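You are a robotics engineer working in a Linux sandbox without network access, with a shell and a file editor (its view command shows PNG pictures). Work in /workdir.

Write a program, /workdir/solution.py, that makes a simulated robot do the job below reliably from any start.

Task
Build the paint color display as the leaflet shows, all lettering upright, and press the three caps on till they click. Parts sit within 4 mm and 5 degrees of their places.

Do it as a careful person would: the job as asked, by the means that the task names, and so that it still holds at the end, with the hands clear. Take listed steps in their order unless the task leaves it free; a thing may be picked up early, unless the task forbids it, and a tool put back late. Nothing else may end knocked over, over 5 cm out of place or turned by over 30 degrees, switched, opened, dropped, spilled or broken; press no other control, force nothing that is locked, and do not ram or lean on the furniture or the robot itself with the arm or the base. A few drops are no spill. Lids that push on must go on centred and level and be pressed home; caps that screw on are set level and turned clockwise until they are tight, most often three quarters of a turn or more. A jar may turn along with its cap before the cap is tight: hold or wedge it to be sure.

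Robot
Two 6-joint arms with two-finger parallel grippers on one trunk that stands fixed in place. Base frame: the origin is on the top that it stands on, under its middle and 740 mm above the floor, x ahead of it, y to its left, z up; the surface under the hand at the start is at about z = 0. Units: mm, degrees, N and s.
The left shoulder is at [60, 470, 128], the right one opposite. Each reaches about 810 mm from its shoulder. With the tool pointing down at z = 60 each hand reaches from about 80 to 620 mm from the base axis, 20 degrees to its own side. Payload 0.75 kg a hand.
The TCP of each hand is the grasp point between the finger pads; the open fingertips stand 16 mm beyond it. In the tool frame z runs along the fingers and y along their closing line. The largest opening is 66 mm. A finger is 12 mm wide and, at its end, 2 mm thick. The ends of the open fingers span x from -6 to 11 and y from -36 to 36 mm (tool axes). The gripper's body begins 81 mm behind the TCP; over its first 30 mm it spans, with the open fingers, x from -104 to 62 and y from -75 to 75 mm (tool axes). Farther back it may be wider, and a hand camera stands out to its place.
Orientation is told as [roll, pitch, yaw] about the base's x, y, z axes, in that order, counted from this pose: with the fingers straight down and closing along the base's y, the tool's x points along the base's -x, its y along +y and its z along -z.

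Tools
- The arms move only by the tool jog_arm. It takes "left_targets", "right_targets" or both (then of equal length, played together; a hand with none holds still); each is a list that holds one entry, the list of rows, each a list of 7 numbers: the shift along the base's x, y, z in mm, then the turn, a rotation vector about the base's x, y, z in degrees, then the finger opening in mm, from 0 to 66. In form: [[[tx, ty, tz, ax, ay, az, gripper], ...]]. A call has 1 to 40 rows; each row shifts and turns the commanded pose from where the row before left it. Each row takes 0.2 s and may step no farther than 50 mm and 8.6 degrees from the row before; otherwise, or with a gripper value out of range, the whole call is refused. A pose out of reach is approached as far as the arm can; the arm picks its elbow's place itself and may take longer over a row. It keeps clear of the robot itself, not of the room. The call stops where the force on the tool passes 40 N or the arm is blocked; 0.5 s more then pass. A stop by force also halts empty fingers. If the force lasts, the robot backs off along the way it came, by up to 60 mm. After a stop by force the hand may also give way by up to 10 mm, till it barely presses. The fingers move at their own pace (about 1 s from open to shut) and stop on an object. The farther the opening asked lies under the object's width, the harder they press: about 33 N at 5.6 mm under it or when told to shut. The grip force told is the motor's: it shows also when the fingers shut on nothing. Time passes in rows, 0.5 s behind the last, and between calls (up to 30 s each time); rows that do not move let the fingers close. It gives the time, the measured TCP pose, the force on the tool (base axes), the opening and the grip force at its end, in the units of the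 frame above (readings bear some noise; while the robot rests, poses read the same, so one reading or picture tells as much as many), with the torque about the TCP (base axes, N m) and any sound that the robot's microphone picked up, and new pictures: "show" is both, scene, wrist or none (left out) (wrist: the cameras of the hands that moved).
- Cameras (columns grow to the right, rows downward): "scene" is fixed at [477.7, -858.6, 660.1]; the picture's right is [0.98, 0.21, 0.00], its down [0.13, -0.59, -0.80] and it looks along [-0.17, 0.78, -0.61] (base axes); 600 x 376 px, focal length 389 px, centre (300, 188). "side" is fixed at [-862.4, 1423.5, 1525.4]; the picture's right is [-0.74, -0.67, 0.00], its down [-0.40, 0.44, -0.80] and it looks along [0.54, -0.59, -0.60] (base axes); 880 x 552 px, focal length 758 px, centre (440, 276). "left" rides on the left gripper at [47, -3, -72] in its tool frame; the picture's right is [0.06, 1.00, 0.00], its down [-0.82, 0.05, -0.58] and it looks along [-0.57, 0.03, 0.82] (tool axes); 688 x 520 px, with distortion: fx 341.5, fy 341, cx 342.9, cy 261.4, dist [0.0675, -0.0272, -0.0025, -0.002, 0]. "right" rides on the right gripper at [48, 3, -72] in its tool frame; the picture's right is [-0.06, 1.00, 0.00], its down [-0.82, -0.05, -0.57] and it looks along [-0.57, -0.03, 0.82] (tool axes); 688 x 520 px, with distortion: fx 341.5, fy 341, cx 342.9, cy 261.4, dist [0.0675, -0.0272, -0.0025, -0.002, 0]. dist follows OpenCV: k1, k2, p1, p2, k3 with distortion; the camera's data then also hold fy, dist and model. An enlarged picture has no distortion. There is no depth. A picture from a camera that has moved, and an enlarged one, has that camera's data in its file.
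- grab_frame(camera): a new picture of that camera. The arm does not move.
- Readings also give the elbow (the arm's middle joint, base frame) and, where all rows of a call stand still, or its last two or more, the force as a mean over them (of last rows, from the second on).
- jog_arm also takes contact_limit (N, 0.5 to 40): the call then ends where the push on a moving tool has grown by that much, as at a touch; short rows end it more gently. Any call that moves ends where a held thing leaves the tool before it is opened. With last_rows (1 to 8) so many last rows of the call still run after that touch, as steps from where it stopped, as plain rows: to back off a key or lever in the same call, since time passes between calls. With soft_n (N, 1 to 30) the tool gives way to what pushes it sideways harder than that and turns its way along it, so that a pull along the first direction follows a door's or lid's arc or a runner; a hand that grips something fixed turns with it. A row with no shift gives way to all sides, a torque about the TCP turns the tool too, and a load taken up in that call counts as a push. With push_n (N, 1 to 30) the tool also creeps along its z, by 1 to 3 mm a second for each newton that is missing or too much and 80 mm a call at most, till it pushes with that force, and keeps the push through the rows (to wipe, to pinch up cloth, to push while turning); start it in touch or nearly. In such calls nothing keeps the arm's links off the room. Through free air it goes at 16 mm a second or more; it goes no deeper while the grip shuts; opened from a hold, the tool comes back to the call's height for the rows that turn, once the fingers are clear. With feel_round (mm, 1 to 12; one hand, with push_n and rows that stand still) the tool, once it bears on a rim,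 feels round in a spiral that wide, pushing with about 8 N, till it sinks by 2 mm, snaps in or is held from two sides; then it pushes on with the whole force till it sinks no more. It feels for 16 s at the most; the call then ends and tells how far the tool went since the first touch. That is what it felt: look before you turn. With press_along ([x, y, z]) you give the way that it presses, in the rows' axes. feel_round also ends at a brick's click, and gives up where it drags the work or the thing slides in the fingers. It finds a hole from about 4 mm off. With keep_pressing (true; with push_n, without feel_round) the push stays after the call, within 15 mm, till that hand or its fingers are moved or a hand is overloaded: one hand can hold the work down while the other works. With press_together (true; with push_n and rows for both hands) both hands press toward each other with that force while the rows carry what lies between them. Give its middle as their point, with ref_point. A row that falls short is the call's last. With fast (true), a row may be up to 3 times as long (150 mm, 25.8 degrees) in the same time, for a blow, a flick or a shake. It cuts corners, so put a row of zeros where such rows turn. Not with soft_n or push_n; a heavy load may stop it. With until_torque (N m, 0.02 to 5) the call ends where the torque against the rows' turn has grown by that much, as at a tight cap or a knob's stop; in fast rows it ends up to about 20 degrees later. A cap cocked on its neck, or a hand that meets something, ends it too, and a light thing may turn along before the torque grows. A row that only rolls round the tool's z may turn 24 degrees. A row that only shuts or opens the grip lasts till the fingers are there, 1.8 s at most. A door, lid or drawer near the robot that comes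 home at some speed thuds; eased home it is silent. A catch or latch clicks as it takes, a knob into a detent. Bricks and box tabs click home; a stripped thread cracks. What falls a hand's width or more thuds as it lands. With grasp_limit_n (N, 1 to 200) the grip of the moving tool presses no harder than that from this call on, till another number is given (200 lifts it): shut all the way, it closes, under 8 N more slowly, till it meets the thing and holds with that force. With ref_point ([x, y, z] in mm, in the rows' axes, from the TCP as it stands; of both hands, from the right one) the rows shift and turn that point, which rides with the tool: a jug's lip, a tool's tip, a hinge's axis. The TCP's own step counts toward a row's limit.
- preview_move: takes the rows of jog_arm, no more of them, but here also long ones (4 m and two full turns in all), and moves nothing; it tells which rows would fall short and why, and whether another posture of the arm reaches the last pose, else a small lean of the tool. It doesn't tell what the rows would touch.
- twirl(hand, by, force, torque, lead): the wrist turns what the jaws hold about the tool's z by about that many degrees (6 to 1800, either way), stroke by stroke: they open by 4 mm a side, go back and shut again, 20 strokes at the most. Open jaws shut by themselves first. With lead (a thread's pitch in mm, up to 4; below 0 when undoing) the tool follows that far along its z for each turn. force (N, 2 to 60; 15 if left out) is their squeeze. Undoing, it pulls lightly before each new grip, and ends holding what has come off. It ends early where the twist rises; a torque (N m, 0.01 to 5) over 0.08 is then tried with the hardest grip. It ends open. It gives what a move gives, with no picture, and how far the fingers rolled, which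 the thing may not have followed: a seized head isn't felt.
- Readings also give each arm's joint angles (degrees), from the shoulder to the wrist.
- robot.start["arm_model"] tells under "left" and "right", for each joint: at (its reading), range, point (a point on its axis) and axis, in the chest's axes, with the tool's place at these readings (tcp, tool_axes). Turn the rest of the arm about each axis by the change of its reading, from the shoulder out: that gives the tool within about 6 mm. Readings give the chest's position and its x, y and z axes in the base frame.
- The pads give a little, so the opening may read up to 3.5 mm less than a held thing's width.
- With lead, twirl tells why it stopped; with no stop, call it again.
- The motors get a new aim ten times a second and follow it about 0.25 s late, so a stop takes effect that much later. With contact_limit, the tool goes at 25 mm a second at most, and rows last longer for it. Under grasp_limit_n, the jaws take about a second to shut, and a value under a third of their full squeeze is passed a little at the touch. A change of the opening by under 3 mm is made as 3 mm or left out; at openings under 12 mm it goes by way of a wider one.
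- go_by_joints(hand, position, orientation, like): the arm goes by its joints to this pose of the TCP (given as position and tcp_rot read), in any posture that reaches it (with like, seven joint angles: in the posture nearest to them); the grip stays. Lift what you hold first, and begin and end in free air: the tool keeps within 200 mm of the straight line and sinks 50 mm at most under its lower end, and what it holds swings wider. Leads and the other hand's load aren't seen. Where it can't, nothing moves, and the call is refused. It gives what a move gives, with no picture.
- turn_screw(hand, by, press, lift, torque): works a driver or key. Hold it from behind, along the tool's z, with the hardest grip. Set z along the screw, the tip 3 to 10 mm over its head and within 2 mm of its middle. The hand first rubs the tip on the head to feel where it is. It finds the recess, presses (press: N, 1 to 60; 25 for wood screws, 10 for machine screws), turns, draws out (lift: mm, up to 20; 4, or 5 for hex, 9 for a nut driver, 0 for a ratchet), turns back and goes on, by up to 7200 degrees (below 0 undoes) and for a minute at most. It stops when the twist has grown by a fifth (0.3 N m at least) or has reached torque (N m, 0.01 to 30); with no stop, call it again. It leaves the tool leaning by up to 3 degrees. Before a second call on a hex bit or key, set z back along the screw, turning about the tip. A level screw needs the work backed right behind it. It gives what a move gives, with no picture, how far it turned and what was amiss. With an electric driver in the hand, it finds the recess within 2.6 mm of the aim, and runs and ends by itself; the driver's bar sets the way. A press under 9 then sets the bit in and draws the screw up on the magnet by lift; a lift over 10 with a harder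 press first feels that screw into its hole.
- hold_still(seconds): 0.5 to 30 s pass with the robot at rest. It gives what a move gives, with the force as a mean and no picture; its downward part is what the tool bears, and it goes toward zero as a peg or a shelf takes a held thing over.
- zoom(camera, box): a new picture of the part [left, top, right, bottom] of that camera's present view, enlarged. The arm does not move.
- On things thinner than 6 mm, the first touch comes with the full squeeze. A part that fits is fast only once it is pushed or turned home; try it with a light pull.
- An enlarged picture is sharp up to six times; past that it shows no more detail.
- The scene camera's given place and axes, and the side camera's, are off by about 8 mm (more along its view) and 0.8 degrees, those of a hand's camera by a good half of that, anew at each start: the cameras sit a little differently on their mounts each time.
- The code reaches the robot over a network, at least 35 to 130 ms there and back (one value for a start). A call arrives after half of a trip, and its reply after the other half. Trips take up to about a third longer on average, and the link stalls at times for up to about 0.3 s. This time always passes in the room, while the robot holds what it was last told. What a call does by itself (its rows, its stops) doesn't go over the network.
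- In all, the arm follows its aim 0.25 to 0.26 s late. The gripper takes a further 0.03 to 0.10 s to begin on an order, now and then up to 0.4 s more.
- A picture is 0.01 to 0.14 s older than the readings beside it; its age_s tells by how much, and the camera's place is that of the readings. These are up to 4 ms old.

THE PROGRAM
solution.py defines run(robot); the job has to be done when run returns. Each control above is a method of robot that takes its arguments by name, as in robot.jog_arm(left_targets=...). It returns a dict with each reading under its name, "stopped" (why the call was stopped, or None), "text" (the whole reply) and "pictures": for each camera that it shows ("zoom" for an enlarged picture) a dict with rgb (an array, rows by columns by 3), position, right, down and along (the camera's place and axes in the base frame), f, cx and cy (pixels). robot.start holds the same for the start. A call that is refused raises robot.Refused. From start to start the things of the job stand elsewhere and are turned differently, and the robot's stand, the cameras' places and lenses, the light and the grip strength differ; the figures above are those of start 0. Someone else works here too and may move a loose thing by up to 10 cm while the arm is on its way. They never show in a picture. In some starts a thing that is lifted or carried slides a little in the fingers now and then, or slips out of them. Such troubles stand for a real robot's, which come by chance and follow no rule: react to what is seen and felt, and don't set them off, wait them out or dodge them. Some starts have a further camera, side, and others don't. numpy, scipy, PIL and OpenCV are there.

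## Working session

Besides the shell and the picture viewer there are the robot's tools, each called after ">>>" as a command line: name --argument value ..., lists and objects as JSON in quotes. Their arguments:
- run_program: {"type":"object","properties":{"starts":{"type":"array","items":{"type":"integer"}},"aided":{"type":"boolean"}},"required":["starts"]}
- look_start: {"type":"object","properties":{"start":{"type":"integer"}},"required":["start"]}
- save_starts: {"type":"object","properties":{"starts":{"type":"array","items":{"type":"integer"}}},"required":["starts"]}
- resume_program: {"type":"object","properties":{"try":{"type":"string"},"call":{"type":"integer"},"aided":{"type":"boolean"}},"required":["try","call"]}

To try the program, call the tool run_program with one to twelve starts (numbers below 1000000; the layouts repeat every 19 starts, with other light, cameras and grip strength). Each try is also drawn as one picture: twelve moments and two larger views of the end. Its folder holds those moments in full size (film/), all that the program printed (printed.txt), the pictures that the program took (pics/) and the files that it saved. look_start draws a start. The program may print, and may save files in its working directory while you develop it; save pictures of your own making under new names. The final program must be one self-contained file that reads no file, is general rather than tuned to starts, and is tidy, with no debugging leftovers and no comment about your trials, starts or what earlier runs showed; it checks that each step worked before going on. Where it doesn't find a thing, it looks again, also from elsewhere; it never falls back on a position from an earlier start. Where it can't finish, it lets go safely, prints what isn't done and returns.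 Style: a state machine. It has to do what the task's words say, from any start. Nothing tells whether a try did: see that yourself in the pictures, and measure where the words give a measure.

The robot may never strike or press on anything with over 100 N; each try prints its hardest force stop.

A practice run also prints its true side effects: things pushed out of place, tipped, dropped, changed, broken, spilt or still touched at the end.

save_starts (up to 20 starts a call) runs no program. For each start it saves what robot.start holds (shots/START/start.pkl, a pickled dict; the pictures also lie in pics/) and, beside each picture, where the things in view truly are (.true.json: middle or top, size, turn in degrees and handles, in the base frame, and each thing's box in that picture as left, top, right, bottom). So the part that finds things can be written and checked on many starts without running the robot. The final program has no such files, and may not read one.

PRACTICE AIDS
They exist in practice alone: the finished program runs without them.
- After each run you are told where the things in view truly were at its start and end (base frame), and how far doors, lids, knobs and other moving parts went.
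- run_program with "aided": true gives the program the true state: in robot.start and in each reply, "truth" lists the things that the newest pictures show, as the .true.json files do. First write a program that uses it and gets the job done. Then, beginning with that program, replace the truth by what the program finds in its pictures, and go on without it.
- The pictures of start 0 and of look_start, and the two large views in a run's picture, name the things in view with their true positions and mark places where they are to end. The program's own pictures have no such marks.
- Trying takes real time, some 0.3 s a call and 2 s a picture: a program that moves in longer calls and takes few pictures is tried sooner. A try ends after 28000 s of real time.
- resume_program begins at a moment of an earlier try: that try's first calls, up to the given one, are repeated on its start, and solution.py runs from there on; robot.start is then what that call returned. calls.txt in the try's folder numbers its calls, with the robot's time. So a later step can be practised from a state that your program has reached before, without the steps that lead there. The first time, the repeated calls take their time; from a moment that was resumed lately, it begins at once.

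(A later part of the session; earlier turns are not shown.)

```bash
cd /workdir; cat dev/main.py; cat dev/b.sh; cat dev/build.py; cat dev/replay.py; cat dev/bench.py
```

```text
def gd(h):
    if h is None: return ''
    g=h.grip; T=g.tool@PAD; z=T[:3,2]
    return f"{h.hand[0].upper()}{'E' if abs(g.tool[2,1])>.7 else ''}x{T[0,3]:.0f}p{np.degrees(np.arccos(min(1,abs(z[1] if abs(g.tool[2,1])>.7 else z[2])))):.0f}{'' if np.allclose(h.skew,np.eye(4)) else 'skew'}{'tight' if h.spare<SPARE else ''}"
def truth_line(job):
    b=job.belief; pl=[t for t in DEV['truth'] if t['name']=='display plinth']
    if not pl: return
    P=inv(pose(rot(Z*pl[0]['yaw']*DEG),pl[0]['centre'])); out=[]
    for t in DEV['truth']:
        p=apply(P,t['centre'])
        if t is not pl[0] and abs(p[0])<135 and abs(p[1])<50: out.append(f"{t['name'].split()[0]}{np.round(p).astype(int).tolist()}y{(t['yaw']-pl[0]['yaw']+90)%180-90:.0f}t{t.get('tilt',0)}".replace(' ',''))
    say('TRUTH plinth',pl[0]['centre'],pl[0]['yaw'],*out)
def _state(name):
    f=getattr(Job,name)
    @functools.wraps(f)
    def g(self):
        flush_overlay(); n=sum(s.thing is not None for s in self.seats); p=self.plan
        if name=='choose' and n!=DEV.get('n_done'): truth_line(self); DEV['n_done']=n
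        if n>=STOP and name=='choose': return None
        if name=='look_ahead': say('FOUND',[t.name for t in self.belief.things if not t.known],{t.name:round(v) for t,v in self.worker.eyes.fronts.items()},[t.name for t in self.worker.eyes.unread])
        if name not in('choose','enter','lower'): say('STATE',name,n,self.seat and self.seat.name,*[t.name+'?' for t in self.strays],*([p.thing.name,f'{p.cost:.1f}',gd(p.first),p.way,gd(p.second)] if name in('pick','hover','hand_over','set_down') else []),f'cpu {time.process_time():.0f}')
        if name not in('survey','choose','lower'): save_job(self)
        return f(self)
    setattr(Job,name,g)
for _n in [n for n,f in vars(Job).items() if callable(f) and n not in('run','__init__') and not n.startswith('_')]: _state(_n)
def run(robot):
    robot=Wrap(robot)
    try:
        if RESUME:
            job=load_job(RESUME,robot); DEV['calls']=int(RESUME[-8:-4])
            for a,b in zip(job.seats,leaflet_steps()): a.__dict__.update({k:v for k,v in b.__dict__.items() if k not in('thing','posts')})
        else: job=Job(robot)
        experiment(job) if 'experiment' in globals() else job.run()
    except Exception:
        import traceback; print(traceback.format_exc())
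    flush_overlay(); say('END',f"{time.time()-DEV['t0']:.0f}s wall"); print(' '*2500)
_sweep0=Arms.sweep
def _sweep(self,hand,corners,pace):
    held=[t for t in self.belief.things if t.parent==hand]
    rng=DEV.setdefault('rng',np.random.default_rng(int(os.getcwd().split('start')[1].split('_')[0])+DEV['calls']))
    if held and DROPP and not getattr(held[0],'dropped',0) and self.belief.tool(hand)[2,3]<(150 if held[0].kind!='post' else 230) and rng.uniform()<DROPP:
        held[0].dropped=1; a=self.belief.joints[hand]; far=apart(forward(hand,a),forward(hand,corners[0]))[0]
        _sweep0(self,hand,[a+min(1,rng.uniform(2,55)/(far+1))*(corners[0]-a)],pace)
        say('DROP',held[0].name,np.round(self.belief.where(held[0])[:3,3])); self.set_grip(hand,50.); self.robot.hold_still(seconds=1); self.set_grip(hand,0.)
        self.aim[hand],self.anchored[hand]=self.belief.joints[hand],False; raise Setback('test drop')
    _sweep0(self,hand,corners,pace)
Arms.sweep=_sweep
_disc0=Eyes.discover
def _disc(self,scan,thing):
    r=_disc0(self,scan,thing)
    if r and thing.tumbled:
        T=self.belief.where(thing); t=min(DEV['truth'],key=lambda t:np.linalg.norm(t['centre']-T[:3,3]),default=None)
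        say('REFOUND',thing.name,np.round(T[:3,3]),f"t{np.degrees(np.arccos(np.clip(T[2,2],-1,1))):.0f}",'nearest',t and (t['name'],t['centre'],t.get('tilt')))
    return r
Eyes.discover=_disc
#!/bin/bash
# dev/b.sh [stop] [run call]: dev build
cd /workdir
R=None; [ -n "$2" ] && R="'/workdir/runs/$2/state/$(printf %04d $3).pkl'"
(echo "STOP=${1:-99}; RESUME=$R; DROPP=${DROPP:-0}"; cat dev/main.py $EXP) > /tmp/main.py; python dev/build.py /tmp/main.py
"""python dev/build.py [main.py]: concatenates src into solution.py; with an argument, adds the dev hooks and that file"""
import glob,sys
text='\n\n'.join(open(f).read().rstrip('\n')+'\n' for f in sorted(glob.glob('/workdir/src/[0-9]*.py')))
if len(sys.argv)>1:
    text+='\n\n'+open('/workdir/dev/hooks.py').read()
    if sys.argv[1]!='-': text+='\n\n'+open(sys.argv[1]).read()
else: text=''.join(l for l in text.splitlines(True) if not l.lstrip().startswith('say('))
compile(text,'solution.py','exec'); open('/workdir/solution.py','w').write(text); print(text.count('\n'),'lines')
"""replays the wide pictures of a tidy run through Eyes.study: R=Replay(run); R.study(n)"""
exec(open('/workdir/dev/lib.py').read())
import os
DELTA={h:np.zeros(6) for h in HANDS}
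def say(*a): pass
def picture(f):
    d=json.load(open(f[:-4]+'.json')); d['rgb']=np.array(Image.open(f).convert('RGB')); return d
class Replay:
    class Refused(Exception): pass
    def __init__(s,run):
        s.run=run; s.files=[f for f in sorted(glob.glob(f'/workdir/runs/{run}/pics/*.png'),key=lambda f:int(f.split('/')[-1].split('_')[0])) if '/000_' not in f]
        s.n=int(run.split('start')[1]); own=os.path.exists(f'/workdir/shots/{s.n}')
        s.start=pickle.load(open(f"/workdir/shots/{s.n if own else s.n%19}/start.pkl",'rb')); s.start.pop('truth',None)
        if not own:
            P={f.split('_')[-1][:-4]:picture(f) for f in glob.glob(f'/workdir/runs/{run}/pics/000_*.png')}
            for h in HANDS: P[h]={**s.start['pictures'][h],'rgb':P[h]['rgb']}
            s.start['pictures']={k:P[k] for k in('scene','side','left','right') if k in P}
        s.w=Worker(s); s.b=s.w.belief; s.e=s.w.eyes
    def num(s,f): return int(f.split('/')[-1].split('_')[0])
    def wides(s,a=0,b=9999): return [s.num(f) for f in s.files if 'zoom' not in f and a<=s.num(f)<=b]
    def at(s,n):
        k=next(k for k,f in enumerate(s.files) if s.num(f)==n); s.f=s.files[k]; s.cam=s.f.split('_')[-1][:-4]; s.pic=picture(s.f)
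        s.zooms=[picture(f) for f in itertools.takewhile(lambda f:'zoom' in f,s.files[k+1:])] if s.cam!='zoom' else []
        if s.cam in HANDS:
            s.b.take_joints(s.cam,inverse(s.cam,read_camera(s.pic)@inv(s.b.mount[s.cam]))+DELTA[s.cam])
        return s.cam
    def park(s,hand): s.b.take_joints(hand,inverse(hand,PARK[hand]))
    def grab_frame(s,camera): return dict(pictures={camera:s.pic})
    def zoom(s,camera,box):
        v=View(camera,s.pic); W,H=v.size; k=W/(box[2]-box[0]); f=v.f*k; c=(v.centre+.5-box[:2])*k-.5
        for z in s.zooms:
            if np.hypot(*((np.array([W,H])/2-[z['cx'],z['cy']])/z['f']-(np.array([W,H])/2-c)/f))*f<0.15*W and .7<z['f']/f<1.4: return dict(pictures=dict(zoom=z))
        rgb=cv2.warpAffine(v.rgb,np.array([[k,0,c[0]-k*v.centre[0]],[0,k,c[1]-k*v.centre[1]]]),(int(W),int(H)),flags=cv2.INTER_CUBIC)
        return dict(pictures=dict(zoom=dict(rgb=rgb,f=f,cx=c[0],cy=c[1])))
    def study(s,n,cal=True): return s.e.study(s.at(n),cal)
    def show(s,name):
        return [(np.round(s.b.where(t)[:3,3]).tolist(),round(np.degrees(np.arctan2(*s.b.where(t)[1::-1,0])))) for t in s.b.things if t.name==name and t.known]

_rng0=np.random.default_rng; SEED=[0]
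np.random.default_rng=lambda k=0:_rng0(k+SEED[0])
def survey(run,seed=0,log=None):
    SEED[0]=seed; R=Replay(run); R.park('left'); fixed=False; last=None
    for n in R.wides():
        cam=[f for f in R.files if R.num(f)==n][0].split('_')[-1][:-4]
        if cam in HANDS and fixed or cam==last and fixed: break
        if cam!=last and last in HANDS: R.park(last)
        fixed|=cam not in HANDS; last=cam
        sc,un=R.study(n)
        if log: log(R,n,un)
    return R
def judge(R):
    T=truth_of(R.n); bad=[]; errs=[]
    for t in T:
        k=kind_of(t); c=[x for x in R.b.things if x.kind==k and (k!='slat' or x.name==t['name'].split()[0]) and x.known]
        if not c: bad.append('?'+t['name'].split()[0]); continue
        x=min(c,key=lambda x:np.linalg.norm(R.b.where(x)[:3,3]-t['centre'])); W=R.b.where(x); e=np.linalg.norm(W[:3,3]-t['centre']); errs.append(e)
        yaw=(np.degrees(np.arctan2(W[1,0],W[0,0]))-t['yaw']+180)%360-180
        if e>25 or k=='plinth' and abs(yaw)>10: bad.append(f"{x.name}:{e:.0f}mm{'/%.0f'%yaw if k=='plinth' else ''}{'u' if x in R.e.unread else ''}")
    return f"med {np.median(errs):.0f} {' '.join(bad)}"
FITS=[]
_acc0=Fit.accept
def _acc(f):
    d=untwist(inv(f.expected)@f.pose); FITS.append((f,f"{f.thing.name}{'*' if f.view.f>800 else ''}:{f.support:.2f}/{f.surprise:.1f}/{np.linalg.norm(d[:3]):.0f}mm/n{f.count}")); _acc0(f)
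Fit.accept=_acc
def show_log(R,n,un):
    print(n,R.cam,' '.join(t for f,t in FITS if f.thing.kind!='fingers'),'UNSEEN',*[t.name for t in un],(R.b.error[R.cam][0]/DEG).round(1) if R.cam in HANDS else ''); FITS.clear()
for _s in SHAPES.values():
    if _s.spans: _s.skin
"""python dev/bench.py out part parts seed [aug]: replays the surveys of all runs"""
exec(open('/workdir/dev/replay.py').read())
if os.environ.get('PATCH'): exec(open(os.environ['PATCH']).read())
runs={}
for r in sorted(os.listdir('/workdir/runs')):
    if int(r[:3])>=33 and 'r' not in r.split('start')[1] and len(glob.glob(f'/workdir/runs/{r}/pics/*.png'))>60 and os.path.exists(f'/workdir/runs/{r}/pics/000_scene.png') and int(r[:3]) not in(35,36,40,44,45,46): runs[r]=1
runs=list(runs); out,part,parts,seed=sys.argv[1],*map(int,sys.argv[2:5]); aug=float(sys.argv[5]) if len(sys.argv)>5 else 0
if os.environ.get('ONLY'): runs=os.environ['ONLY'].split()
for k,r in list(enumerate(runs))[part::parts]:
    g=_rng0(1000*seed+int(r.split('start')[1]))
    for h in HANDS: DELTA[h]=g.normal(0,Belief.OFFSET)*aug
    try:
        R=survey(r,seed); acc=[round(R.e.accord(h),2) for h in HANDS] if hasattr(R.e,'accord') else ''
        line=f"{r} s{seed} a{aug} {acc} {judge(R)}".replace('np.float64','')
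    except Exception as e: line=f'{r} ERR {e!r}'
    open(out,'a').write(line+'\n')
```

```bash
cd /workdir; cat src/57_eyes.py src/80_skills.py
```

```text
# ---------------------------------------------------------------------------- keeping track of the things

class Eyes:
    """Takes pictures and feeds what they show to the belief."""

    def __init__(self, robot, belief):
        self.robot, self.belief = robot, belief
        self.frames = {camera: View(camera, robot.start["pictures"][camera]) for camera in belief.camera}
        self.tables = {camera: [] for camera in belief.camera}
        self.album = {camera: [] for camera in belief.camera}    # the calibrating pictures, with the joints' readings
        self.fronts = {thing: 0.0 for thing in belief.things if thing.kind in ("plinth", "holder")}
        self.unread = set()    # parts whose lettering has not been made out yet
        self.trust = collections.defaultdict(float)    # a thing's best fit, less its later absences
        for view in self.frames.values():
            self._note_table(view)

    def _note_table(self, view):
        tint = table_tint(self.belief, view)
        if tint is not None:
            self.tables[view.camera].append(tint)

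    def _scan(self, view):
        tints = self.tables[view.camera] or sum(self.tables.values(), [])
        return Scan(self.belief, view, np.median(tints, 0))

    def wide(self, camera, calibrating=False):
        picture = self.robot.grab_frame(camera=camera)["pictures"][camera]
        view = View(camera, picture)
        if calibrating:
            self._note_table(view)
            self.album[camera].append((picture, dict(self.belief.joints)))
        scan = self._scan(view)
        if camera in HANDS and self.belief.opening[camera] > OPEN - 0.5:
            self.track(scan, self.belief.fingers[camera])
        return scan

    def close(self, camera, points, margin):
        """An enlarged view of some points with `margin` mm round them; None if they are out of view."""
        frame = self.frames[camera]
        points = apply(inv(self.belief.where(self.belief.camera[camera])), points)
        pixels = frame.pixels(points)
        if points[:, 2].min() < 30 or not frame.read(frame.valid, pixels).any():
            return None
        pixels = np.clip(pixels, 0, frame.size)
        extent = np.ptp(pixels, axis=0) + 2 * margin * frame.f / points[:, 2].min()
        size = frame.size * np.clip((extent / frame.size).max(), 1 / 6, 1)
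        corner = np.clip((pixels.min(0) + pixels.max(0) - size) / 2, 0, frame.size - size)
        box = [int(value) for value in (*corner, *(corner + size))]
        return self._scan(View(camera, self.robot.zoom(camera=camera, box=box)["pictures"]["zoom"]))

    @staticmethod
    def _started(scan, thing, seen, slack=0.0):
        """A fit that starts from a pose which the colours suggest, and has to agree with them."""
        fit = Fit(scan, thing, slack)
        fit.run(inv(scan.eye) @ seen)
        fit.filled, fit.shown = scan.fill(thing, scan.eye @ fit.pose)
        barred = Boxes.join([ARM_FEET.grown(30 * Z), MAST, *[TABLE] * scan.belief.surveyed])
        sunk = thing.kind in SOLITARY and thing.shape.boxes.at(scan.eye @ fit.pose).gap(barred) < -6
        if fit.filled < 0.72 or fit.shown < 0.5 or fit.surprise > 5 or sunk:
            fit.support = 0.0
        return fit

    def _from_colours(self, scan, thing, slack=0.0):
        return [self._started(scan, thing, self._nearest_twin(thing, seen), slack)
                for _, seen, _, _ in scan.candidates(thing)]

    def _nearest_twin(self, thing, T):
        """Of the poses in which a thing looks as in T, the one nearest to its believed pose."""
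        believed = self.belief.where(thing)
        if thing.kind == "cap":
            return pose(believed[:3, :3], T[:3, 3])
        return min((T @ turn(axis * np.pi) for axis in (0 * X, X, Y, Z)), key=lambda twin: apart(twin, believed)[1])

    def track(self, scan, thing, slack=None):
        """Refines the pose of a known thing; says whether it was seen, or None if out of sight.

        With slack, a poor fit gives way to a clearly better one that far off.
        """
        fit = Fit(scan, thing)
        vagueness = fit.vagueness()
        if vagueness is None:
            return None
        fit.run()
        if vagueness > 8 and thing.kind != "fingers" and thing.parent is None and not (
                fit.support > 0.75 and scan.fill(thing, scan.eye @ fit.pose)[0] > 0.2):
            fit = max(self._from_colours(scan, thing) + [self._started(scan, thing, scan.eye @ fit.pose)],
                      key=lambda fit: fit.merit)
        if fit.surprise > 5:
            fit.support = 0.0
        if slack is not None and fit.support < 0.75:
            loose = Fit(scan, thing, slack)
            loose.run()
            rivals = [self._started(scan, thing, scan.eye @ loose.pose, slack)]
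            rivals += self._from_colours(scan, thing, slack) if thing.parent is None else []
            rival = max(rivals, key=lambda fit: fit.merit)
            if rival.support > max(fit.support + 0.13, 0.58) and (
                    rival.filled > scan.fill(thing, scan.eye @ fit.pose)[0] - 0.02):
                fit = rival
        if fit.support < (0.72 if thing.kind == "fingers" else 0.48):
            return False
        fit.accept()
        self.trust[thing] = max(self.trust[thing], fit.support)
        return True

    def review(self, scan, thing):
        """Tracks a thing that may have been shoved on the table or have slid in the fingers."""
        if thing.parent in HANDS:
            slack = spread([6, 0.3, 6], [0.5, 10, 0.5])
        elif thing.parent is None:
            leeway = TILTED if thing.tumbled else RESTING.get(thing.kind, LEVEL)
            slack = spread([45, 45, 0.3], [0.1, 0.1, 25]) + leeway * np.diag([0, 0, 1, 1, 1, 0])
        else:
            return self.track(scan, thing)
        seen = self.track(scan, thing, in_own_axes(slack, thing.local))
        if seen is False and thing.kind == "post":
            seen = self._rolled(scan, thing)
        return self._swung(scan, thing) if seen is False and thing.parent in HANDS else seen

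    def _swung(self, scan, thing):
        """Finds a held part that has turned far between the pads; says whether it has."""
        tool = self.belief.tool(thing.parent)
        places = [PAD @ turn(Y * angle * DEG) @ inv(PAD) @ thing.local for angle in range(-90, 91, 10)]
        least = scan.fill(thing, tool @ thing.local)[0] + 0.12
        places = [place for place in places if scan.fill(thing, tool @ place)[0] > least]
        return self.find_among(scan, thing, places, in_own_axes(spread([4, 0.3, 4], [0.5, 6, 0.5]), thing.local))

    def _rolled(self, scan, post):
        """Turns a post a quarter round if it is plainly seen so; says whether it is."""
        fits = []
        for way in (1, -1):
            fits.append(Fit(scan, post, spread(1.5, 1.5)))
            self.belief.turn_round(post, turn(Z * way * 90 * DEG))
        if fits[1].run() < max(fits[0].run() + 0.15, 0.58):
            return False
        self.belief.turn_round(post, turn(Z * 90 * DEG))
        fits[1].accept()
        return True

    def find_among(self, scan, thing, places, slack, likely=None):
        """Finds a part near one of some poses in its parent's frame, of which one may be the likeliest."""
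        belief, best = self.belief, (0.45, None, thing.local)
        for place in places:
            filled, shown = scan.fill(thing, belief.where(thing.parent) @ place)
            if filled > 0.7 and shown > 0.3:
                thing.local = place
                fit = Fit(scan, thing, slack)
                worth = fit.run() + (-0.05 if place is not likely else 0.14 if filled > 0.85 else 0.06)
                if worth > best[0] and fit.surprise < 5 and fit.posterior[2, 2] < 0.8:
                    best = (worth, fit, place)
        _, fit, thing.local = best
        say('among', len(places), fit and (round(fit.support, 2), untwist(inv(places[0]) @ thing.local)))
        if fit:
            fit.accept()
        return bool(fit)

    def settle(self, thing):
        """Takes in that a small part with nothing else under it rests flat on the table."""
        T = thing.local
        axis = abs(T[2, :3]).argmax()
        rested = pose(rot(np.cross(T[:3, axis] * np.sign(T[2, axis]), Z)) @ T[:3, :3],
                      [*T[:2, 3], thing.shape.size[axis] / 2])
        far, turned = apart(T, rested)
        if far < 15 and turned < 9 * DEG and thing.shape.boxes.at(rested).gap(self.belief.thing_boxes([thing])) > 1:
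            self.belief.constrain(thing, None, rested, in_own_axes(LEVEL, rested))

    def _slot(self, thing):
        """Takes in that a slat which stands in the tray stands in one of its slots."""
        tray = next(other for other in self.belief.things if other.kind == "tray")
        T = inv(tray.local) @ thing.local
        slots = [shift([x, y, TRAY_FLOOR + 8]) @ turn(axis * np.pi) for x, y in TRAY_SLOTS for axis in (0 * X, X, Y, Z)]
        slot = min(slots, key=lambda slot: np.dot(apart(slot, T), [1, 100]))
        far, turned = apart(slot, T)
        if tray.known and 2.5 < far < 30 and turned < 10 * DEG:
            self.belief.loosen(thing, spread(30, 10))
            self.belief.constrain(thing, tray, slot, spread([1.2, 0.7, 0.5], [1.0, 0.3, 0.6]))

    def _shaken(self, scan, fit):
        """The best of some more fits that start round a given one."""
        for jolt in np.random.default_rng(0).multivariate_normal(np.zeros(6), spread(3, 8), 6):
            fit = max(fit, self._started(scan, fit.thing, scan.eye @ fit.pose @ twist(jolt)), key=lambda fit: fit.merit)
        return fit

    def _oddness(self, thing, T):
        """How unlikely it is that a tumbled part lies so: askew, in the air, or sunk into table or plinth."""
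        boxes, parts = thing.shape.boxes.at(T), [other for other in self.belief.things if other.kind != "plinth"]
        to_firm, to_any = (boxes.gap(Boxes.join([TABLE, self.belief.thing_boxes(without)]))
                           for without in (parts, [thing]))
        return 0.1 * (max(to_any, -to_firm) / 8) ** 2 + 0.5 * (1 - abs(thing.local[2, :3] @ T[2, :3]))

    def _best_find(self, scan, thing, near=None):
        """The best fit of a thing anywhere in a view or near a point, and its pose at rest with its doubt."""
        belief, best, small = self.belief, (0.0, None, None), thing.kind in SOLITARY
        barring = ("leaflet",) if small else FIXTURES if thing.kind in FIXTURES else ()
        barred = belief.thing_boxes([other for other in belief.things if other.kind not in barring or other is thing])
        for overlap, seen, rested, leeway in scan.candidates(thing):
            if near is not None and np.linalg.norm(rested[:2, 3] - near[0]) > near[1]:
                continue
            headings = 2 if thing.kind in ("plinth", "holder", "post") else 1
            for angle in np.arange(0, 360, 30 if thing.kind == "cap" and rested[2, 2] < 0.5 else 360 / headings) * DEG:
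                rest = veered(rested, angle), in_own_axes(leeway, veered(rested, angle))
                belief.put(thing, None, *rest)
                fit = self._started(scan, thing, veered(seen, angle))
                if thing.tumbled and thing.kind != "cap":
                    fit = self._shaken(scan, fit)
                T = scan.eye @ fit.pose
                if barring and thing.shape.boxes.at(T).gap(barred) < (-8 * thing.tumbled if small else -13):
                    continue
                if fit.support > (0.42 if small else 0.6) and fit.shown > (0.75 if small else 0.6):
                    worth = fit.support + overlap - (self._oddness(thing, T) if thing.tumbled else 0)
                    best = max(best, (worth, fit, rest), key=lambda entry: entry[0])
        thing.known = False
        return best[1:]

    def discover(self, scan, thing):
        """Searches a wide view for a thing that is unknown or in doubt.

        A small one has to stand an enlarged look as well, and lettering outweighs any fit without.
        """
        belief, lettering = self.belief, None
        before = thing.local, thing.known, belief.P.copy()
        fit, rest = self._best_find(scan, thing)
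        if fit and thing.kind in SOLITARY:
            scan = self.close(scan.view.camera, apply(scan.eye @ fit.pose, thing.shape.skin[0]), 25)
            fit, rest = self._best_find(scan, thing, (rest[0][:2, 3], 40)) if scan else (None, None)
        if fit and thing.kind in LETTERED:
            lettering = scan.lettering(thing, scan.eye @ fit.pose)
        if not fit or lettering == 0 or before[1] and not lettering and fit.support < self.trust[thing] + 0.08:
            thing.local, thing.known, belief.P = before
            return False
        belief.put(thing, None, *rest)
        fit.accept()
        self.trust[thing] = fit.support
        if thing in self.fronts:
            self.fronts[thing] = 0.0
        if thing.kind in LETTERED:
            self.unread.add(thing)
        self.read_upright(scan, thing)
        for content in belief.things:
            content.known |= content.parent is thing
        return True

    def accord(self, camera):
        """How well the belief, as it is now, explains the larger things in a camera's calibrating pictures."""
        belief, now, hits, points = self.belief, self.belief.joints, 0.0, 1
        for picture, belief.joints in self.album[camera]:
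            scan = self._scan(View(camera, picture))
            for fit in (Fit(scan, thing) for thing in belief.things if thing.known and thing.kind not in SOLITARY):
                hits, points = hits + fit.run() * fit.count, points + fit.count
        belief.joints = now
        return hits / points

    def missing(self):
        """The things that are unknown, or have tumbled and are not made sure of yet."""
        return [thing for thing in self.belief.things if not thing.known or thing.tumbled and thing in self.unread]

    def _check_front(self, scan, fixture):
        """Turns a fixture round if its slots and contents fit better that way, over all views."""
        parts, hits = [thing for thing in self.belief.things if fixture in (thing, thing.parent)], []
        for _ in range(2):
            fits = [Fit(scan, part) for part in parts]
            hits.append(sum((fit.run() - 0.35) * fit.count for fit in fits))
            self.belief.turn_round(fixture, HALF_TURN)
        self.fronts[fixture] += hits[0] - hits[1]
        if self.fronts[fixture] < 0:
            self.fronts[fixture] *= -1
            self.belief.turn_round(fixture, HALF_TURN)

    def read_upright(self, scan, thing):
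        """Puts right which way up a part is, if its lettering or its hole shows."""
        belief, T = self.belief, self.belief.where(thing)
        verdict = scan.lettering(thing, T) if thing.kind in LETTERED else None
        if verdict:
            self.unread.discard(thing)
        if verdict == -1:
            belief.turn_round(thing, turn(Y * np.pi))
        way = scan.hole(T[:3, 3]) if thing.kind == "cap" and thing.tumbled else None
        if way is not None and way @ T[:3, 2] > -0.97:
            across = unit(np.cross(way, T[:3, 1]))
            belief.turn_round(thing, pose(T[:3, :3].T @ np.c_[across, np.cross(across, way), -way]))
            belief.loosen(thing, spread(3, 5))
            self.track(scan, thing)

    def study(self, camera, calibrating=False):
        """Tracks the known things in a wide view and searches it for the others.

        Gives the scan and the things that should have shown in it but did not.
        """
        scan, things = self.wide(camera, calibrating), self.belief.things
        for fixture, evidence in self.fronts.items():
            if fixture.known and evidence < 150:
                self._check_front(scan, fixture)
        waiting = [thing for thing in things if thing.known and thing.parent not in HANDS]
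        waiting = [thing for thing in waiting if thing.kind == "rail" or self.track(scan, thing) is False]
        unseen = [thing for thing in waiting if self.review(scan, thing) is False]
        for thing in unseen:
            self.trust[thing] -= 0.05
        for thing in things:
            doubted = thing in unseen and (thing.tumbled or thing.kind in SOLITARY + FIXTURES and self.trust[thing] < 0.55)
            wanted = doubted or not thing.known or thing in self.unread
            if thing.parent is None and wanted and self.discover(scan, thing) and thing in unseen:
                unseen.remove(thing)
            if thing.kind == "slat" and thing.known and thing.parent is None and not thing.tumbled:
                self._slot(thing)
        return scan, unseen
# ---------------------------------------------------------------------------- getting about and looking

SURVEY = [(220, 60, 300, 10, 0), (330, 130, 290, 8, 0), (120, 170, 300, 12, -80), (130, 290, 310, 22, 0),
          (280, 300, 300, 15, 0), (260, 500, 300, 17, 20), (430, 470, 280, 14, 0), (430, 280, 270, 5, 0)]
PARK = {hand: pose(DOWN, [250, 430 * SIDE[hand], 300]) for hand in HANDS}


class Scout:
    """Moves the arms through free space and brings their cameras to bear."""

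    def __init__(self, robot):
        self.belief = belief = Belief(robot.start)
        self.plinth, _, holder, _ = (belief.add(name, name) for name in ("plinth", "tray", "holder", "leaflet"))
        self.seats = leaflet_steps()
        self.parts = [belief.add(seat.name, seat.kind)
                      for seat in sorted(self.seats, key=lambda seat: -SHAPES[seat.kind].size.max())]
        for k, post in enumerate(part for part in self.parts if part.kind == "post"):
            belief.put(post, holder, shift([(k - 1) * HOLDER_PITCH, HOLDER_ROW, 93 - HOLDER_TOP]),
                       spread([0.7, 0.7, 0.3], [0.5, 0.5, 1.0]))
            post.known = False
        self.arms, self.eyes = Arms(robot, belief), Eyes(robot, belief)
        self.fixed_cameras = [camera for camera in belief.camera if camera not in HANDS]
        self.rng = np.random.default_rng(0)

    def held(self, hand):
        return next((thing for thing in self.parts if thing.parent == hand), None)

    def go(self, hand, T):
        """Takes a clear way to a pose of the tool."""
        belief, goal, opening = self.belief, self.belief.joints_for(hand, T), self.belief.opening[hand]
        if joint_room(goal) < -3 * DEG:
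            raise Setback(f"the {hand} arm cannot reach that far")
        if abs(goal - belief.joints[hand]).max() < 0.5 * DEG:
            return
        try:
            corners = Space(belief, hand).route(goal, opening, thorough=False)
        except Setback:
            if T is not PARK[hand] and not self.held(OTHER[hand]):
                self.go(OTHER[hand], PARK[OTHER[hand]])
            corners = Space(belief, hand).route(goal, opening)
        tight = min(Space(belief, hand).clearance(q, opening) for q in (belief.joints[hand], goal)) < 8
        self.arms.anchor(hand)
        self.arms.sweep(hand, corners, 20 if tight else 30 if self.held(hand) else 45)
        self.arms.relax(hand)

    def go_with(self, hand, T, opening):
        """Goes to a pose with an empty hand and sets its opening, at whichever end is the safe one."""
        if opening < self.belief.opening[hand] - 1.5:
            self.arms.set_grip(hand, opening)
        self.go(hand, T)
        if opening > self.belief.opening[hand] + 1.5:
            self.arms.set_grip(hand, opening)

    def park(self):
        for hand in sorted(HANDS, key=lambda hand: -self.belief.tool(hand)[1, 3] * SIDE[hand]):
            self.go(hand, PARK[hand])

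    def reach_boxes(self, hand, poses):
        joints = [self.belief.joints_for(hand, T) for T in poses]
        return Boxes.join(self.belief.arm_boxes(hand, q, OPEN) for q in joints if q is not None)

    def make_room(self, hand, poses):
        """Parks the idle arm if it is close to where the other one is going to work."""
        other = OTHER[hand]
        if not self.held(other) and self.reach_boxes(hand, poses).gap(self.belief.arm_boxes(other), 60) < 60:
            self.go(other, PARK[other])

    def withdraw(self, hand):
        """Backs an empty hand away from what is near it, by the way that leaves most room."""
        belief, tool = self.belief, self.belief.tool(hand)
        space, best = Space(belief, hand), (-np.inf, None)
        for way in (-tool[:3, 2], Z, unit(Z - tool[:3, 2])):
            least = np.inf
            for far in (8, 16, 25, 35, 45, 55, 65, 75):
                q = belief.joints_for(hand, shift(way * far) @ tool)
                if joint_room(q) < -3 * DEG:
                    break
                room = space.clearance(q, belief.opening[hand])
                least = min(least, room)
                if far >= 25:
                    best = max(best, (least + 0.3 * min(room, 20) - 0.02 * far, way * far), key=lambda entry: entry[0])
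        if best[1] is not None:
            self.arms.slide(hand, shift(best[1]) @ tool, 8, free=False)

    def lift(self, hand, least=0.0):
        """Raises a held part until it is free of its guides."""
        tool, space = self.belief.tool(hand), Space(self.belief, hand)
        goals = [shift(Z * height) @ tool for height in np.arange(least, 170, 10)]
        goal = next((T for T in goals if space.load.at(T).gap(space.solids) > 6), goals[0])
        if apart(tool, goal)[0] > 1:
            self.arms.slide(hand, goal, 5, free=False)

    def survey(self, scatter, again=False):
        """Looks over the table with all cameras, from more or less scattered poses; if again, till all is found."""
        belief = self.belief
        self.park()
        for camera in self.fixed_cameras if again else []:
            self.eyes.study(camera)
        for hand in ("right", "left"):
            for place in SURVEY:
                x, y, z, pitch, yaw = self.rng.normal(place, np.array([30, 30, 10, 6, 25]) * scatter)
                T = pose(rot(Z * yaw * SIDE[hand] * DEG) @ rot(Y * pitch * DEG) @ DOWN, [x, y * SIDE[hand], z])
                if (self.eyes.missing() or not again) and Space(belief, hand).cost(T, OPEN) < np.inf:
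                    self.go_with(hand, T, OPEN)
                    self.eyes.study(hand, calibrating=True)
            self.go(hand, PARK[hand])
        for camera in [] if again else self.fixed_cameras:
            self.eyes.study(camera, calibrating=True)

    def search_round(self, thing):
        """Looks at the table round the place where a thing was last known to be."""
        points, used = np.array([[*self.belief.where(thing)[:2, 3], 25]]), []
        for hand in sorted(HANDS, key=lambda hand: -points[0, 1] * SIDE[hand]) * 2:
            if thing in self.eyes.missing() and self.watch(hand, points, np.diag([1, 1, 0]), used):
                self.eyes.study(hand)

    def _viewpoints(self, hand, points, shunned, used, more):
        """Poses from which a hand's camera sees the points anew, and across the shunned directions."""
        belief, target, options = self.belief, points.mean(0), []
        things, robot = belief.thing_boxes(), Boxes.join([belief.arm_boxes(OTHER[hand]), MAST])
        for azimuth, elevation, far in itertools.product(np.arange(0, 360, 20) * DEG, np.array([12, 28, 45, 62]) * DEG,
                                                         (200, 270, 360, 470)):
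            ray = -rot(Z * azimuth) @ rot(Y * -elevation) @ X
            eye, level = target - far * ray, unit(np.cross(Z, ray))
            shown = 1 - (things.hide(eye, points, 16) | robot.hide(eye, points, 3)).mean()
            worth = shown ** 2 * (1.1 - ray @ shunned @ ray) * 450 / (far + 250)
            worth *= np.prod([0.5 for place in used if ray @ unit(target - place) > 0.9])
            for slant, roll in itertools.product((12 * DEG, 27 * DEG), np.arange(0, 360, 60) * DEG):
                R = rot(ray * roll) @ np.c_[np.cross(level, ray), level, ray] @ rot(Y * slant)
                T = pose(R, eye - R @ belief.mount[hand][:3, 3])
                q = inverse(hand, T)
                if joint_room(q) > 4 * DEG:
                    options.append((worth - 0.03 * (strain(q) + abs(q - belief.joints[hand]).max()), T))
        space = Space(belief, hand, more=more)
        for _, T in sorted(options, key=lambda option: -option[0])[:600]:
            q = belief.joints_for(hand, T)
            if joint_room(q) > 0 and space.clearance(q, OPEN) > 22:
                yield T

    def watch(self, hand, points, shunned, used, more=()):
        """Brings a hand's camera to bear on some points and notes its place; says whether it could."""
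        belief = self.belief
        for T in itertools.islice(self._viewpoints(hand, points, shunned, used, more), 0, 12, 3):
            try:
                Space(belief, hand).route(belief.joints_for(hand, T), belief.opening[hand], thorough=False)
            except Setback:
                continue
            self.go_with(hand, T, OPEN)
            used.append(belief.where(belief.camera[hand])[:3, 3])
            return True
        return False

    def watch_thing(self, hand, thing, used):
        """Brings a hand's camera to bear on a thing's broad side."""
        T = self.belief.where(thing)
        shunned = T[:3, :3] @ np.diag([0, 0, 1] if thing.kind == "post" else [1, 0, 0.6]) @ T[:3, :3].T
        return self.watch(hand, apply(T, thing.shape.skin[0][:12]), shunned * (thing.kind != "cap"), used)
```

```bash
cd /workdir; cat src/85_handling.py src/87_fitting.py
```

```text
# ---------------------------------------------------------------------------- handling the parts

class Worker(Scout):
    """Picks, passes and sets down parts; raises a Setback where that does not work."""

    def examine(self, hand, thing):
        """Measures a loose or held part with a hand's camera; says whether it was made out."""
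        belief, eyes = self.belief, self.eyes
        if thing.parent in HANDS:
            seen = eyes.review(eyes.wide(hand), thing)
        else:
            scan, unseen = eyes.study(hand)
            seen = thing not in unseen and eyes.review(scan, thing)
        if thing.tumbled:
            belief.loosen(thing, spread(2.5, 4))
        elif thing.kind in LETTERED and thing.parent is None:
            belief.loosen(thing, in_own_axes(spread([4, 4, 0.7], [1.5, 1.5, 2.5]), thing.local))
        scan = eyes.close(hand, apply(belief.where(thing), thing.shape.skin[0]), 15)
        seen = scan and eyes.track(scan, thing) or seen
        if seen and scan:
            eyes.read_upright(scan, thing)
        if seen and thing.parent is None:
            eyes.settle(thing)
        return seen and thing not in eyes.unread

    def _stand_off(self, hand, thing, tool):
        """Goes to where the hand's camera sees a part from behind the pose for taking it."""
        belief, space = self.belief, Space(self.belief, hand, other_arm=thing.parent in HANDS)
        points = apply(inv(tool) @ belief.where(thing), thing.shape.skin[0])
        backs = [tool @ shift([share * np.clip(points[:, 0].max() - 32, 0, 95), 0, -BACK]) for share in (1, 0.5, 0)]
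        back = next((T for T in backs if space.cost(T, 38.0) < 3), backs[-1])
        self.make_room(hand, [tool, back])
        q = belief.joints_for(hand, back)
        roomy = (opening for opening in (OPEN, 50.0) if q is not None and space.clearance(q, opening) > 10)
        self.go_with(hand, back, next(roomy, 38.0))

    def _locate(self, hand, thing):
        """Looks at a part from other sides, and gives it up for lost if it does not show."""
        used = [self.belief.where(self.belief.camera[hand])[:3, 3]]
        for _ in range(2):
            if self.watch_thing(hand, thing, used) and self.examine(hand, thing):
                return
        holder = thing.parent
        if holder not in (None, self.plinth, *HANDS) and holder in self.eyes.study(hand)[1]:
            for lost in self.belief.things:
                lost.known &= holder not in (lost, lost.parent)
        elif holder not in HANDS:
            self.belief.lose(thing)
        raise Setback(f"the {thing.name} is not where it was")

    def take(self, thing, hold):
        """Grips a part that rests somewhere or is in the other hand, unless it has moved too far."""
        belief, arms, hand, grip = self.belief, self.arms, hold.hand, hold.grip
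        planned, giver, opening = belief.where(thing) @ grip.tool @ hold.skew, thing.parent, grip.width + hold.spare

        def moved():
            far, turned = apart(planned, belief.where(thing) @ grip.tool @ hold.skew)
            return far > 14 or turned > 12 * DEG

        if giver in HANDS:
            belief.loosen(thing, in_own_axes(spread([1.5, 0.1, 1.5], [0.2, 2.5, 0.2]), thing.local))
        self._stand_off(hand, thing, planned)
        if not self.examine(hand, thing):
            self._locate(hand, thing)
            if not moved():
                self._stand_off(hand, thing, planned)
                self.examine(hand, thing)
        if moved():
            return
        tool, pad = belief.where(thing) @ grip.tool @ hold.skew, PAD[None, :3, 3]
        arms.set_grip(hand, opening)
        corners = [belief.tool(hand), tool @ shift(Z * -55), tool @ shift(Z * -24), shift(Z * 4) @ tool]
        legs = [arms.line(hand, *corners[k:k + 2], pace) for k, pace in enumerate((14, 9, 5))]
        if hold.spare < SPARE or not np.allclose(hold.skew, np.eye(4)):
            arms.follow(hand, legs[0] + legs[1])
            arms.align(hand, corners[2], pad, 0.8)
            arms.slide(hand, corners[3], 3)
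        else:
            arms.follow(hand, sum(legs, []))
        short = (inv(belief.tool(hand)) @ corners[3])[:3, 3]
        if short[2] > 7 or np.linalg.norm(short) > 13:
            raise Setback(f"the {hand} hand met something on its way to the {thing.name}")
        arms.align(hand, tool, pad, 1.2, tries=3)
        arms.swing(hand, pad, (tool @ PAD)[2, 3])
        miss = untwist(inv(belief.tool(hand) @ inv(hold.skew)) @ belief.where(thing) @ grip.tool)
        width = arms.set_grip(hand, 0.0)
        if not grip.width - 4.5 < width < grip.width + 2:
            arms.set_grip(hand, opening)
            raise Setback(f"the fingers missed the {thing.name}")
        local = twist(miss * [1, 0, 1, 0, 1, 0]) @ inv(grip.tool)    # the fingers centre and square it
        belief.put(thing, hand, local, in_own_axes(spread([1.0, 0.15, 1.0], [0.4, 2.0, 0.4]), local))
        thing.width = width
        if giver in HANDS:
            arms.set_grip(giver, belief.opening[giver] + SPARE)
            arms.slide(giver, belief.tool(giver) @ shift(Z * -50), 8, free=False)
        else:
            self.lift(hand, 38.0)

    def note_losses(self):
        """Gives up for lost what has slipped out of the fingers."""
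        for thing in self.parts:
            if thing.parent in HANDS and self.belief.opening[thing.parent] < thing.width - 3:
                print(f"the {thing.name} has slipped out")
                self.belief.lose(thing)

    def back_off(self):
        """Gets both hands free of whatever they are touching or close to."""
        for hand in HANDS:
            if self.held(hand):
                self.lift(hand)
            elif Space(self.belief, hand).clearance(self.belief.joints[hand], self.belief.opening[hand]) < 8:
                self.withdraw(hand)

    def release(self, hand, least):
        """Opens the fingers by at least so many mm, and wider where there is room for them."""
        belief, space = self.belief, Space(self.belief, hand, [self.held(hand)])
        openings = np.minimum(belief.opening[hand] + 1.5 + np.linspace(28, least, 5), OPEN)
        rooms = [min(finger_boxes(opening).at(belief.tool(hand)).gap(space.solids), 12) for opening in openings]
        self.arms.relax(hand)
        self.arms.set_grip(hand, next(opening for opening, room in zip(openings, rooms) if room > rooms[-1] - 0.7))

    def set_down(self, thing, spot):
        belief, arms, hand = self.belief, self.arms, thing.parent
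        tool, pad = spot @ inv(thing.local), PAD[None, :3, 3]
        self.make_room(hand, [tool])
        self.go(hand, shift(Z * 35) @ tool)
        arms.slide(hand, shift(Z * 5) @ tool, 6)
        arms.align(hand, tool, pad, 3.0, tries=2)
        arms.swing(hand, pad, (tool @ PAD)[2, 3] - 3)
        rested = shift((belief.where(thing) - spot)[:3, 3] * [1, 1, 0]) @ spot
        self.release(hand, SPARE)
        belief.put(thing, None, rested, in_own_axes(spread([2.5, 2.5, 0.3], [0.2, 0.2, 2.5]), rested))
        self.withdraw(hand)

    def touch(self, thing, spot, steps):
        """Sets the shut fingertips down on a spot, with room for some steps; gives the hand, or None if none can."""
        arms, tip = self.arms, FINGERTIP[None, :3, 3]
        hand, tool = Planner(self.belief, self.plinth, thing).touching(spot, steps)
        if hand:
            self.make_room(hand, [tool])
            self.go_with(hand, shift(Z * 25) @ tool, 0.0)
            arms.slide(hand, shift(Z * 9) @ tool, 5)
            arms.align(hand, tool, tip, 0.8, 8)
            arms.swing(hand, tip, spot[2] - 2)
        return hand

    def shove(self, thing):
        """Pushes a part out of a corner, with the shut fingertips against its side."""
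        belief, before = self.belief, self.belief.where(thing)
        self._locate("left" if before[1, 3] > 0 else "right", thing)
        if apart(before, belief.where(thing))[0] > 12:
            return
        for spot, step in Planner(belief, self.plinth, thing).shoves():
            hand = self.touch(thing, spot, [step / 3, step * 2 / 3, step])
            if hand:
                belief.lose(thing)
                thing.local = shift(step) @ thing.local
                self.arms.slide(hand, shift(step) @ belief.tool(hand), 4, free=False)
                return self.withdraw(hand)
        raise Setback(f"no way to move the {thing.name}")

    def track_display(self, scan):
        """Tracks plinth, posts and rail; says whether any of them was seen."""
        frame = [self.plinth] + [seat.thing for seat in self.seats if seat.thing and seat.kind in ("post", "rail")]
        return any([self.eyes.track(scan, thing) for thing in frame])

    def unsettle(self, shove, lean):
        """Allows for the plinth having been shoved by some mm and the posts tipped by some degrees."""
        self.belief.loosen(self.plinth, spread([shove, shove, 0], [0, 0, 0.4 * shove]))
        foot = adjoint(shift(Z * POST_FOOT))
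        for seat in self.seats:
            if seat.thing and seat.kind == "post":
                self.belief.loosen(seat.thing, foot @ spread(0, lean) @ foot.T)

    def find_display(self):
        """Measures the display anew, after something may have struck it."""
        self.unsettle(6.0, 1.2)
        points = apply(self.belief.where(self.plinth), [(x, 0, z) for x in (-135, 135) for z in (-17, 170)])
        for camera in [*self.fixed_cameras, *HANDS]:
            scan = self.eyes.close(camera, points, 30)
            if scan:
                self.track_display(scan)
# ---------------------------------------------------------------------------- fitting a part into its seat

class Fitting:
    """The steps that take a held part into its seat and make sure that it is home."""

    def __init__(self, worker, thing, seat):
        self.worker, self.belief, self.arms, self.eyes = worker, worker.belief, worker.arms, worker.eyes
        self.thing, self.seat, self.plinth, self.hand = thing, seat, worker.plinth, thing.parent
        planner = Planner(self.belief, self.plinth, thing)
        _, self.spin, self.release = planner.placing(seat, self.hand, planner.picks()[0].grip)
        self.arms.heard, self.left = "", False

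    @property
    def clicked(self):
        return self.seat.kind == "cap" and "snap" in self.arms.heard

    @property
    def home(self):
        far, turned = np.linalg.norm(self.offset().reshape(2, 3), axis=1)
        return self.clicked if self.seat.kind == "cap" else far < 3 and turned < 4 * DEG

    @property
    def _tips(self):
        """The part's tips in the tool's frame."""
        return apply(self.thing.local, self.seat.tips)

    @property
    def _mouths(self):
        """Where the tips meet their guides."""
        return apply(shift(Z * self.seat.entry) @ self.seat.pose(self.belief, self.plinth) @ self.spin, self.seat.tips)

    @property
    def _gaps(self):
        return apply(self.belief.tool(self.hand), self._tips) - self._mouths

    @property
    def _depth(self):
        return -self._gaps[:, 2].mean()

    def _tool_at(self, height):
        """The tool's pose with the part upright at a height above its seat."""
        return shift(Z * height) @ self.seat.pose(self.belief, self.plinth) @ self.spin @ inv(self.thing.local)

    def _raised(self, above):
        """The tool's pose from which a swing brings the tips down to the mouths from that far above."""
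        q = self.belief.joints_for(self.hand, self._tool_at(self.seat.entry))
        if q is None:
            raise Setback(f"the place for the {self.seat.name} is out of reach")
        return self.belief.tool(self.hand, self.arms.swung(self.hand, self._tips, self._mouths[0, 2] + above, q))

    def _swing(self, above):
        self.arms.swing(self.hand, self._tips, self._mouths[0, 2] + above)

    def _doubt(self):
        """The covariance of the tips against their guides, along the table's axes."""
        R, total = self.belief.where(self.thing)[:3, :3], np.zeros((3, 3))
        guides = [post.thing for post in self.seat.posts] or [self.plinth]
        for tip, guide in zip(self.seat.tips, (guides[0], guides[-1])):
            J = R @ adjoint(shift(-tip))[:3]
            total += J @ self.belief.doubt(self.thing, guide) @ J.T / len(self.seat.tips)
        return total

    def _sight(self, camera):
        """Measures the held part and the display in enlarged views; says whether both were seen."""
        T, seen = self.belief.where(self.thing), False
        cuts = [np.vstack([apply(T, self.thing.shape.skin[0]), self._mouths])]
        if self.seat.kind == "post" and camera in HANDS:
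            cuts.append(np.vstack([apply(T, self.seat.tips), self._mouths]))
        for points in cuts:
            scan = self.eyes.close(camera, points, 28)
            if scan:
                seen |= all([self.worker.track_display(scan), self.eyes.review(scan, self.thing)])
        return seen

    def _measure(self, shunned):
        """Looks from several sides till the part is well known against its guides."""
        watcher, used = OTHER[self.hand], []
        seen = [self._sight(self.worker.fixed_cameras[0])]
        for attempt in range(4):
            sizes, ways = np.linalg.eigh(self._doubt() * np.outer([1, 1, 0.5], [1, 1, 0.5]))
            if attempt >= 2 and sum(seen) >= 2 and sizes[-1] < 0.7 ** 2:
                break
            points = np.vstack([apply(self.belief.where(self.thing), [*self.seat.tips, (0, 0, 0)]), self._mouths])
            if self.worker.watch(watcher, points, np.outer(ways[:, -1], ways[:, -1]), used, [shunned]):
                seen.append(self._sight(watcher))
                if not seen[-1]:
                    self.eyes.study(watcher)
        say('SIGHTS', seen)
        if not any(seen[1:] or seen):
            raise Setback(f"the {self.seat.name} is not seen over its place")

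    def hover(self):
        """Brings the part over its seat and measures it there."""
        thing, seat, gripped = self.thing, self.seat, self.thing.local
        poses = [shift(self.belief.where(self.plinth)[:3, 1] * seat.aside) @ self._raised(seat.fence + 15),
                 self._tool_at(self.release)]
        self.worker.make_room(self.hand, poses)
        self.worker.go(self.hand, poses[0])
        self.belief.loosen(thing, in_own_axes(spread([1.0, 0.05, 1.0], [0.1, 2.0, 0.1]), thing.local))
        self._measure(self.worker.reach_boxes(self.hand, poses))
        far, turned = untwist(gripped @ inv(thing.local)).reshape(2, 3)
        say('in hand', far, turned / DEG)
        if np.linalg.norm(far) > 5 or np.linalg.norm(turned) > 6 * DEG:
            raise Setback(f"the {seat.name} has slid in the fingers")
        if apart(self.belief.tool(self.hand), self._raised(seat.fence + 15))[0] > 25:
            raise Setback(f"the place for the {seat.name} has moved")

    def enter(self):
        """Lines the part up and swings its tips into their guides."""
        arms, hand, seat = self.arms, self.hand, self.seat
        if apart(self.belief.tool(hand), self._raised(seat.fence + 12))[0] > 8:
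            arms.slide(hand, self._raised(seat.fence + 13), 4)
        miss = arms.align(hand, self._tool_at(seat.entry + seat.fence / 3), self._tips, 0.7, 11 + seat.fence * 2 / 3)
        if miss < 1.8:
            if seat.fence:
                self._swing(10)
            self._sight(OTHER[hand])
            miss = arms.align(hand, self._tool_at(seat.entry), self._tips, 0.45, 10)
        say('aligned', round(miss, 2), 'h', round(-self._depth, 1), 'sd', np.sqrt(np.diag(self._doubt())))
        if miss > 1.5:
            raise Setback(f"the {seat.name} does not come into line")
        for depth in (7, 13):
            self._swing(-depth)
            self._sight(OTHER[hand])
            say('seen: depth', round(self._depth, 1), self._gaps.ravel())
            if np.linalg.norm(self._gaps[:, :2], axis=1).max() > (4.5 if seat.kind == "cap" else 2.8):
                break
            if self._depth > 4:
                return
        raise Setback(f"the {seat.name} did not enter")

    def lower(self):
        """Takes the part down its guides and lets go."""
        belief, arms, hand, seat = self.belief, self.arms, self.hand, self.seat
        way = (self.release or -4) - seat.entry + self._depth
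        arms.slide(hand, shift(Z * way) @ belief.tool(hand), 3, free=False)
        say('down: height', round(seat.entry - self._depth, 1), 'release', self.release)
        if seat.kind == "cap":
            self._snap()
        elif not self.release and self._depth < seat.entry - 2.5:
            arms.push(hand, 8)
        if self._depth < 5:
            raise Setback(f"the {seat.name} does not go down")
        self.worker.release(hand, seat.play)
        self.leave()
        self.worker.withdraw(hand)

    def leave(self):
        """Takes it that the part has left the fingers for its seat."""
        T = inv(self.belief.where(self.plinth)) @ self.seat.pose(self.belief, self.plinth) @ self.spin
        self.belief.put(self.thing, self.plinth, T, spread([0.5, 0.5, 0.5], [0.7, 0.7, 1.0]))
        self.worker.unsettle(1.0, 0.3)
        self.left = True

    def _snap(self):
        """Presses down, harder each time, till a cap is heard to click."""
        for force in (10, 16, 22, 28):
            if not self.clicked:
                self.arms.push(self.hand, force)

    def _place(self):
        """The seat's pose in the plinth's frame, turned the way that the part is."""
        T = inv(self.belief.where(self.plinth)) @ self.seat.pose(self.belief, self.plinth)
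        return min((T @ spin for spin in self.seat.turns()), key=lambda place: apart(place, self.thing.local)[1])

    def offset(self):
        """The shift and turn of the part from its seat."""
        return untwist(inv(self._place()) @ self.thing.local)

    def _find(self, scan):
        """Finds the part in its guides at any height, level or else askew; says whether it is there."""
        level = [shift(Z * height) @ self._place() for height in np.arange(0, self.seat.entry + 5, 5)]
        if self.eyes.find_among(scan, self.thing, level, spread([0.3, 0.3, 2.0], [0.5, 1.5, 0.5]), level[0]):
            return True
        askew = [shift(Z * 10) @ place @ turn(Y * angle * DEG) for place in level[::2] for angle in range(-55, 56, 10)]
        return self.seat.kind == "slat" and self.eyes.find_among(
            scan, self.thing, askew, spread([3, 0.5, 4], [0.5, 4, 0.5]))

    def behold(self):
        """Looks for the part in its guides from several sides; says whether it is there.

        For a cap that has clicked it is enough that the rail under it is seen in its place.
        """
        belief, thing, used, coloured = self.belief, self.thing, [], 0
        rail = next(seat.thing for seat in self.worker.seats if seat.kind == "rail")
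        for attempt, hand in enumerate([OTHER[self.hand]] * 3 + [self.hand]):
            if attempt and not self.worker.watch_thing(hand, thing, used):
                continue
            scan = self.eyes.close(hand, apply(belief.where(thing), thing.shape.skin[0]), 35)
            if scan and (self.worker.track_display(scan) or attempt):
                if self.clicked and self.eyes.track(scan, rail) or self._find(scan):
                    return True
                filled, shown = scan.fill(thing, belief.where(self.plinth) @ self._place())
                coloured += filled > 0.85 and shown > 0.5
        return coloured >= 2

    def press(self):
        """Presses the part home with the shut fingertips, on its higher end."""
        belief, arms, offset, size = self.belief, self.arms, self.offset(), self.thing.shape.size
        along = -np.sign(offset[4]) * min(size[0] / 2 - 22, 60) * (abs(offset[4]) > DEG and self.seat.kind != "cap")
        hand = self.worker.touch(self.thing, apply(belief.where(self.thing), [along, 0, size[2] / 2]), [-8 * Z])
        if not hand:
            raise Setback(f"no way to press the {self.seat.name}")
        self.hand = hand
        if self.seat.kind == "cap":
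            self._snap()
        else:
            arms.slide(hand, shift(Z * -10) @ belief.tool(hand), 2, free=False)
        self.worker.unsettle(1.0, 0.3)
        self.worker.withdraw(hand)
```

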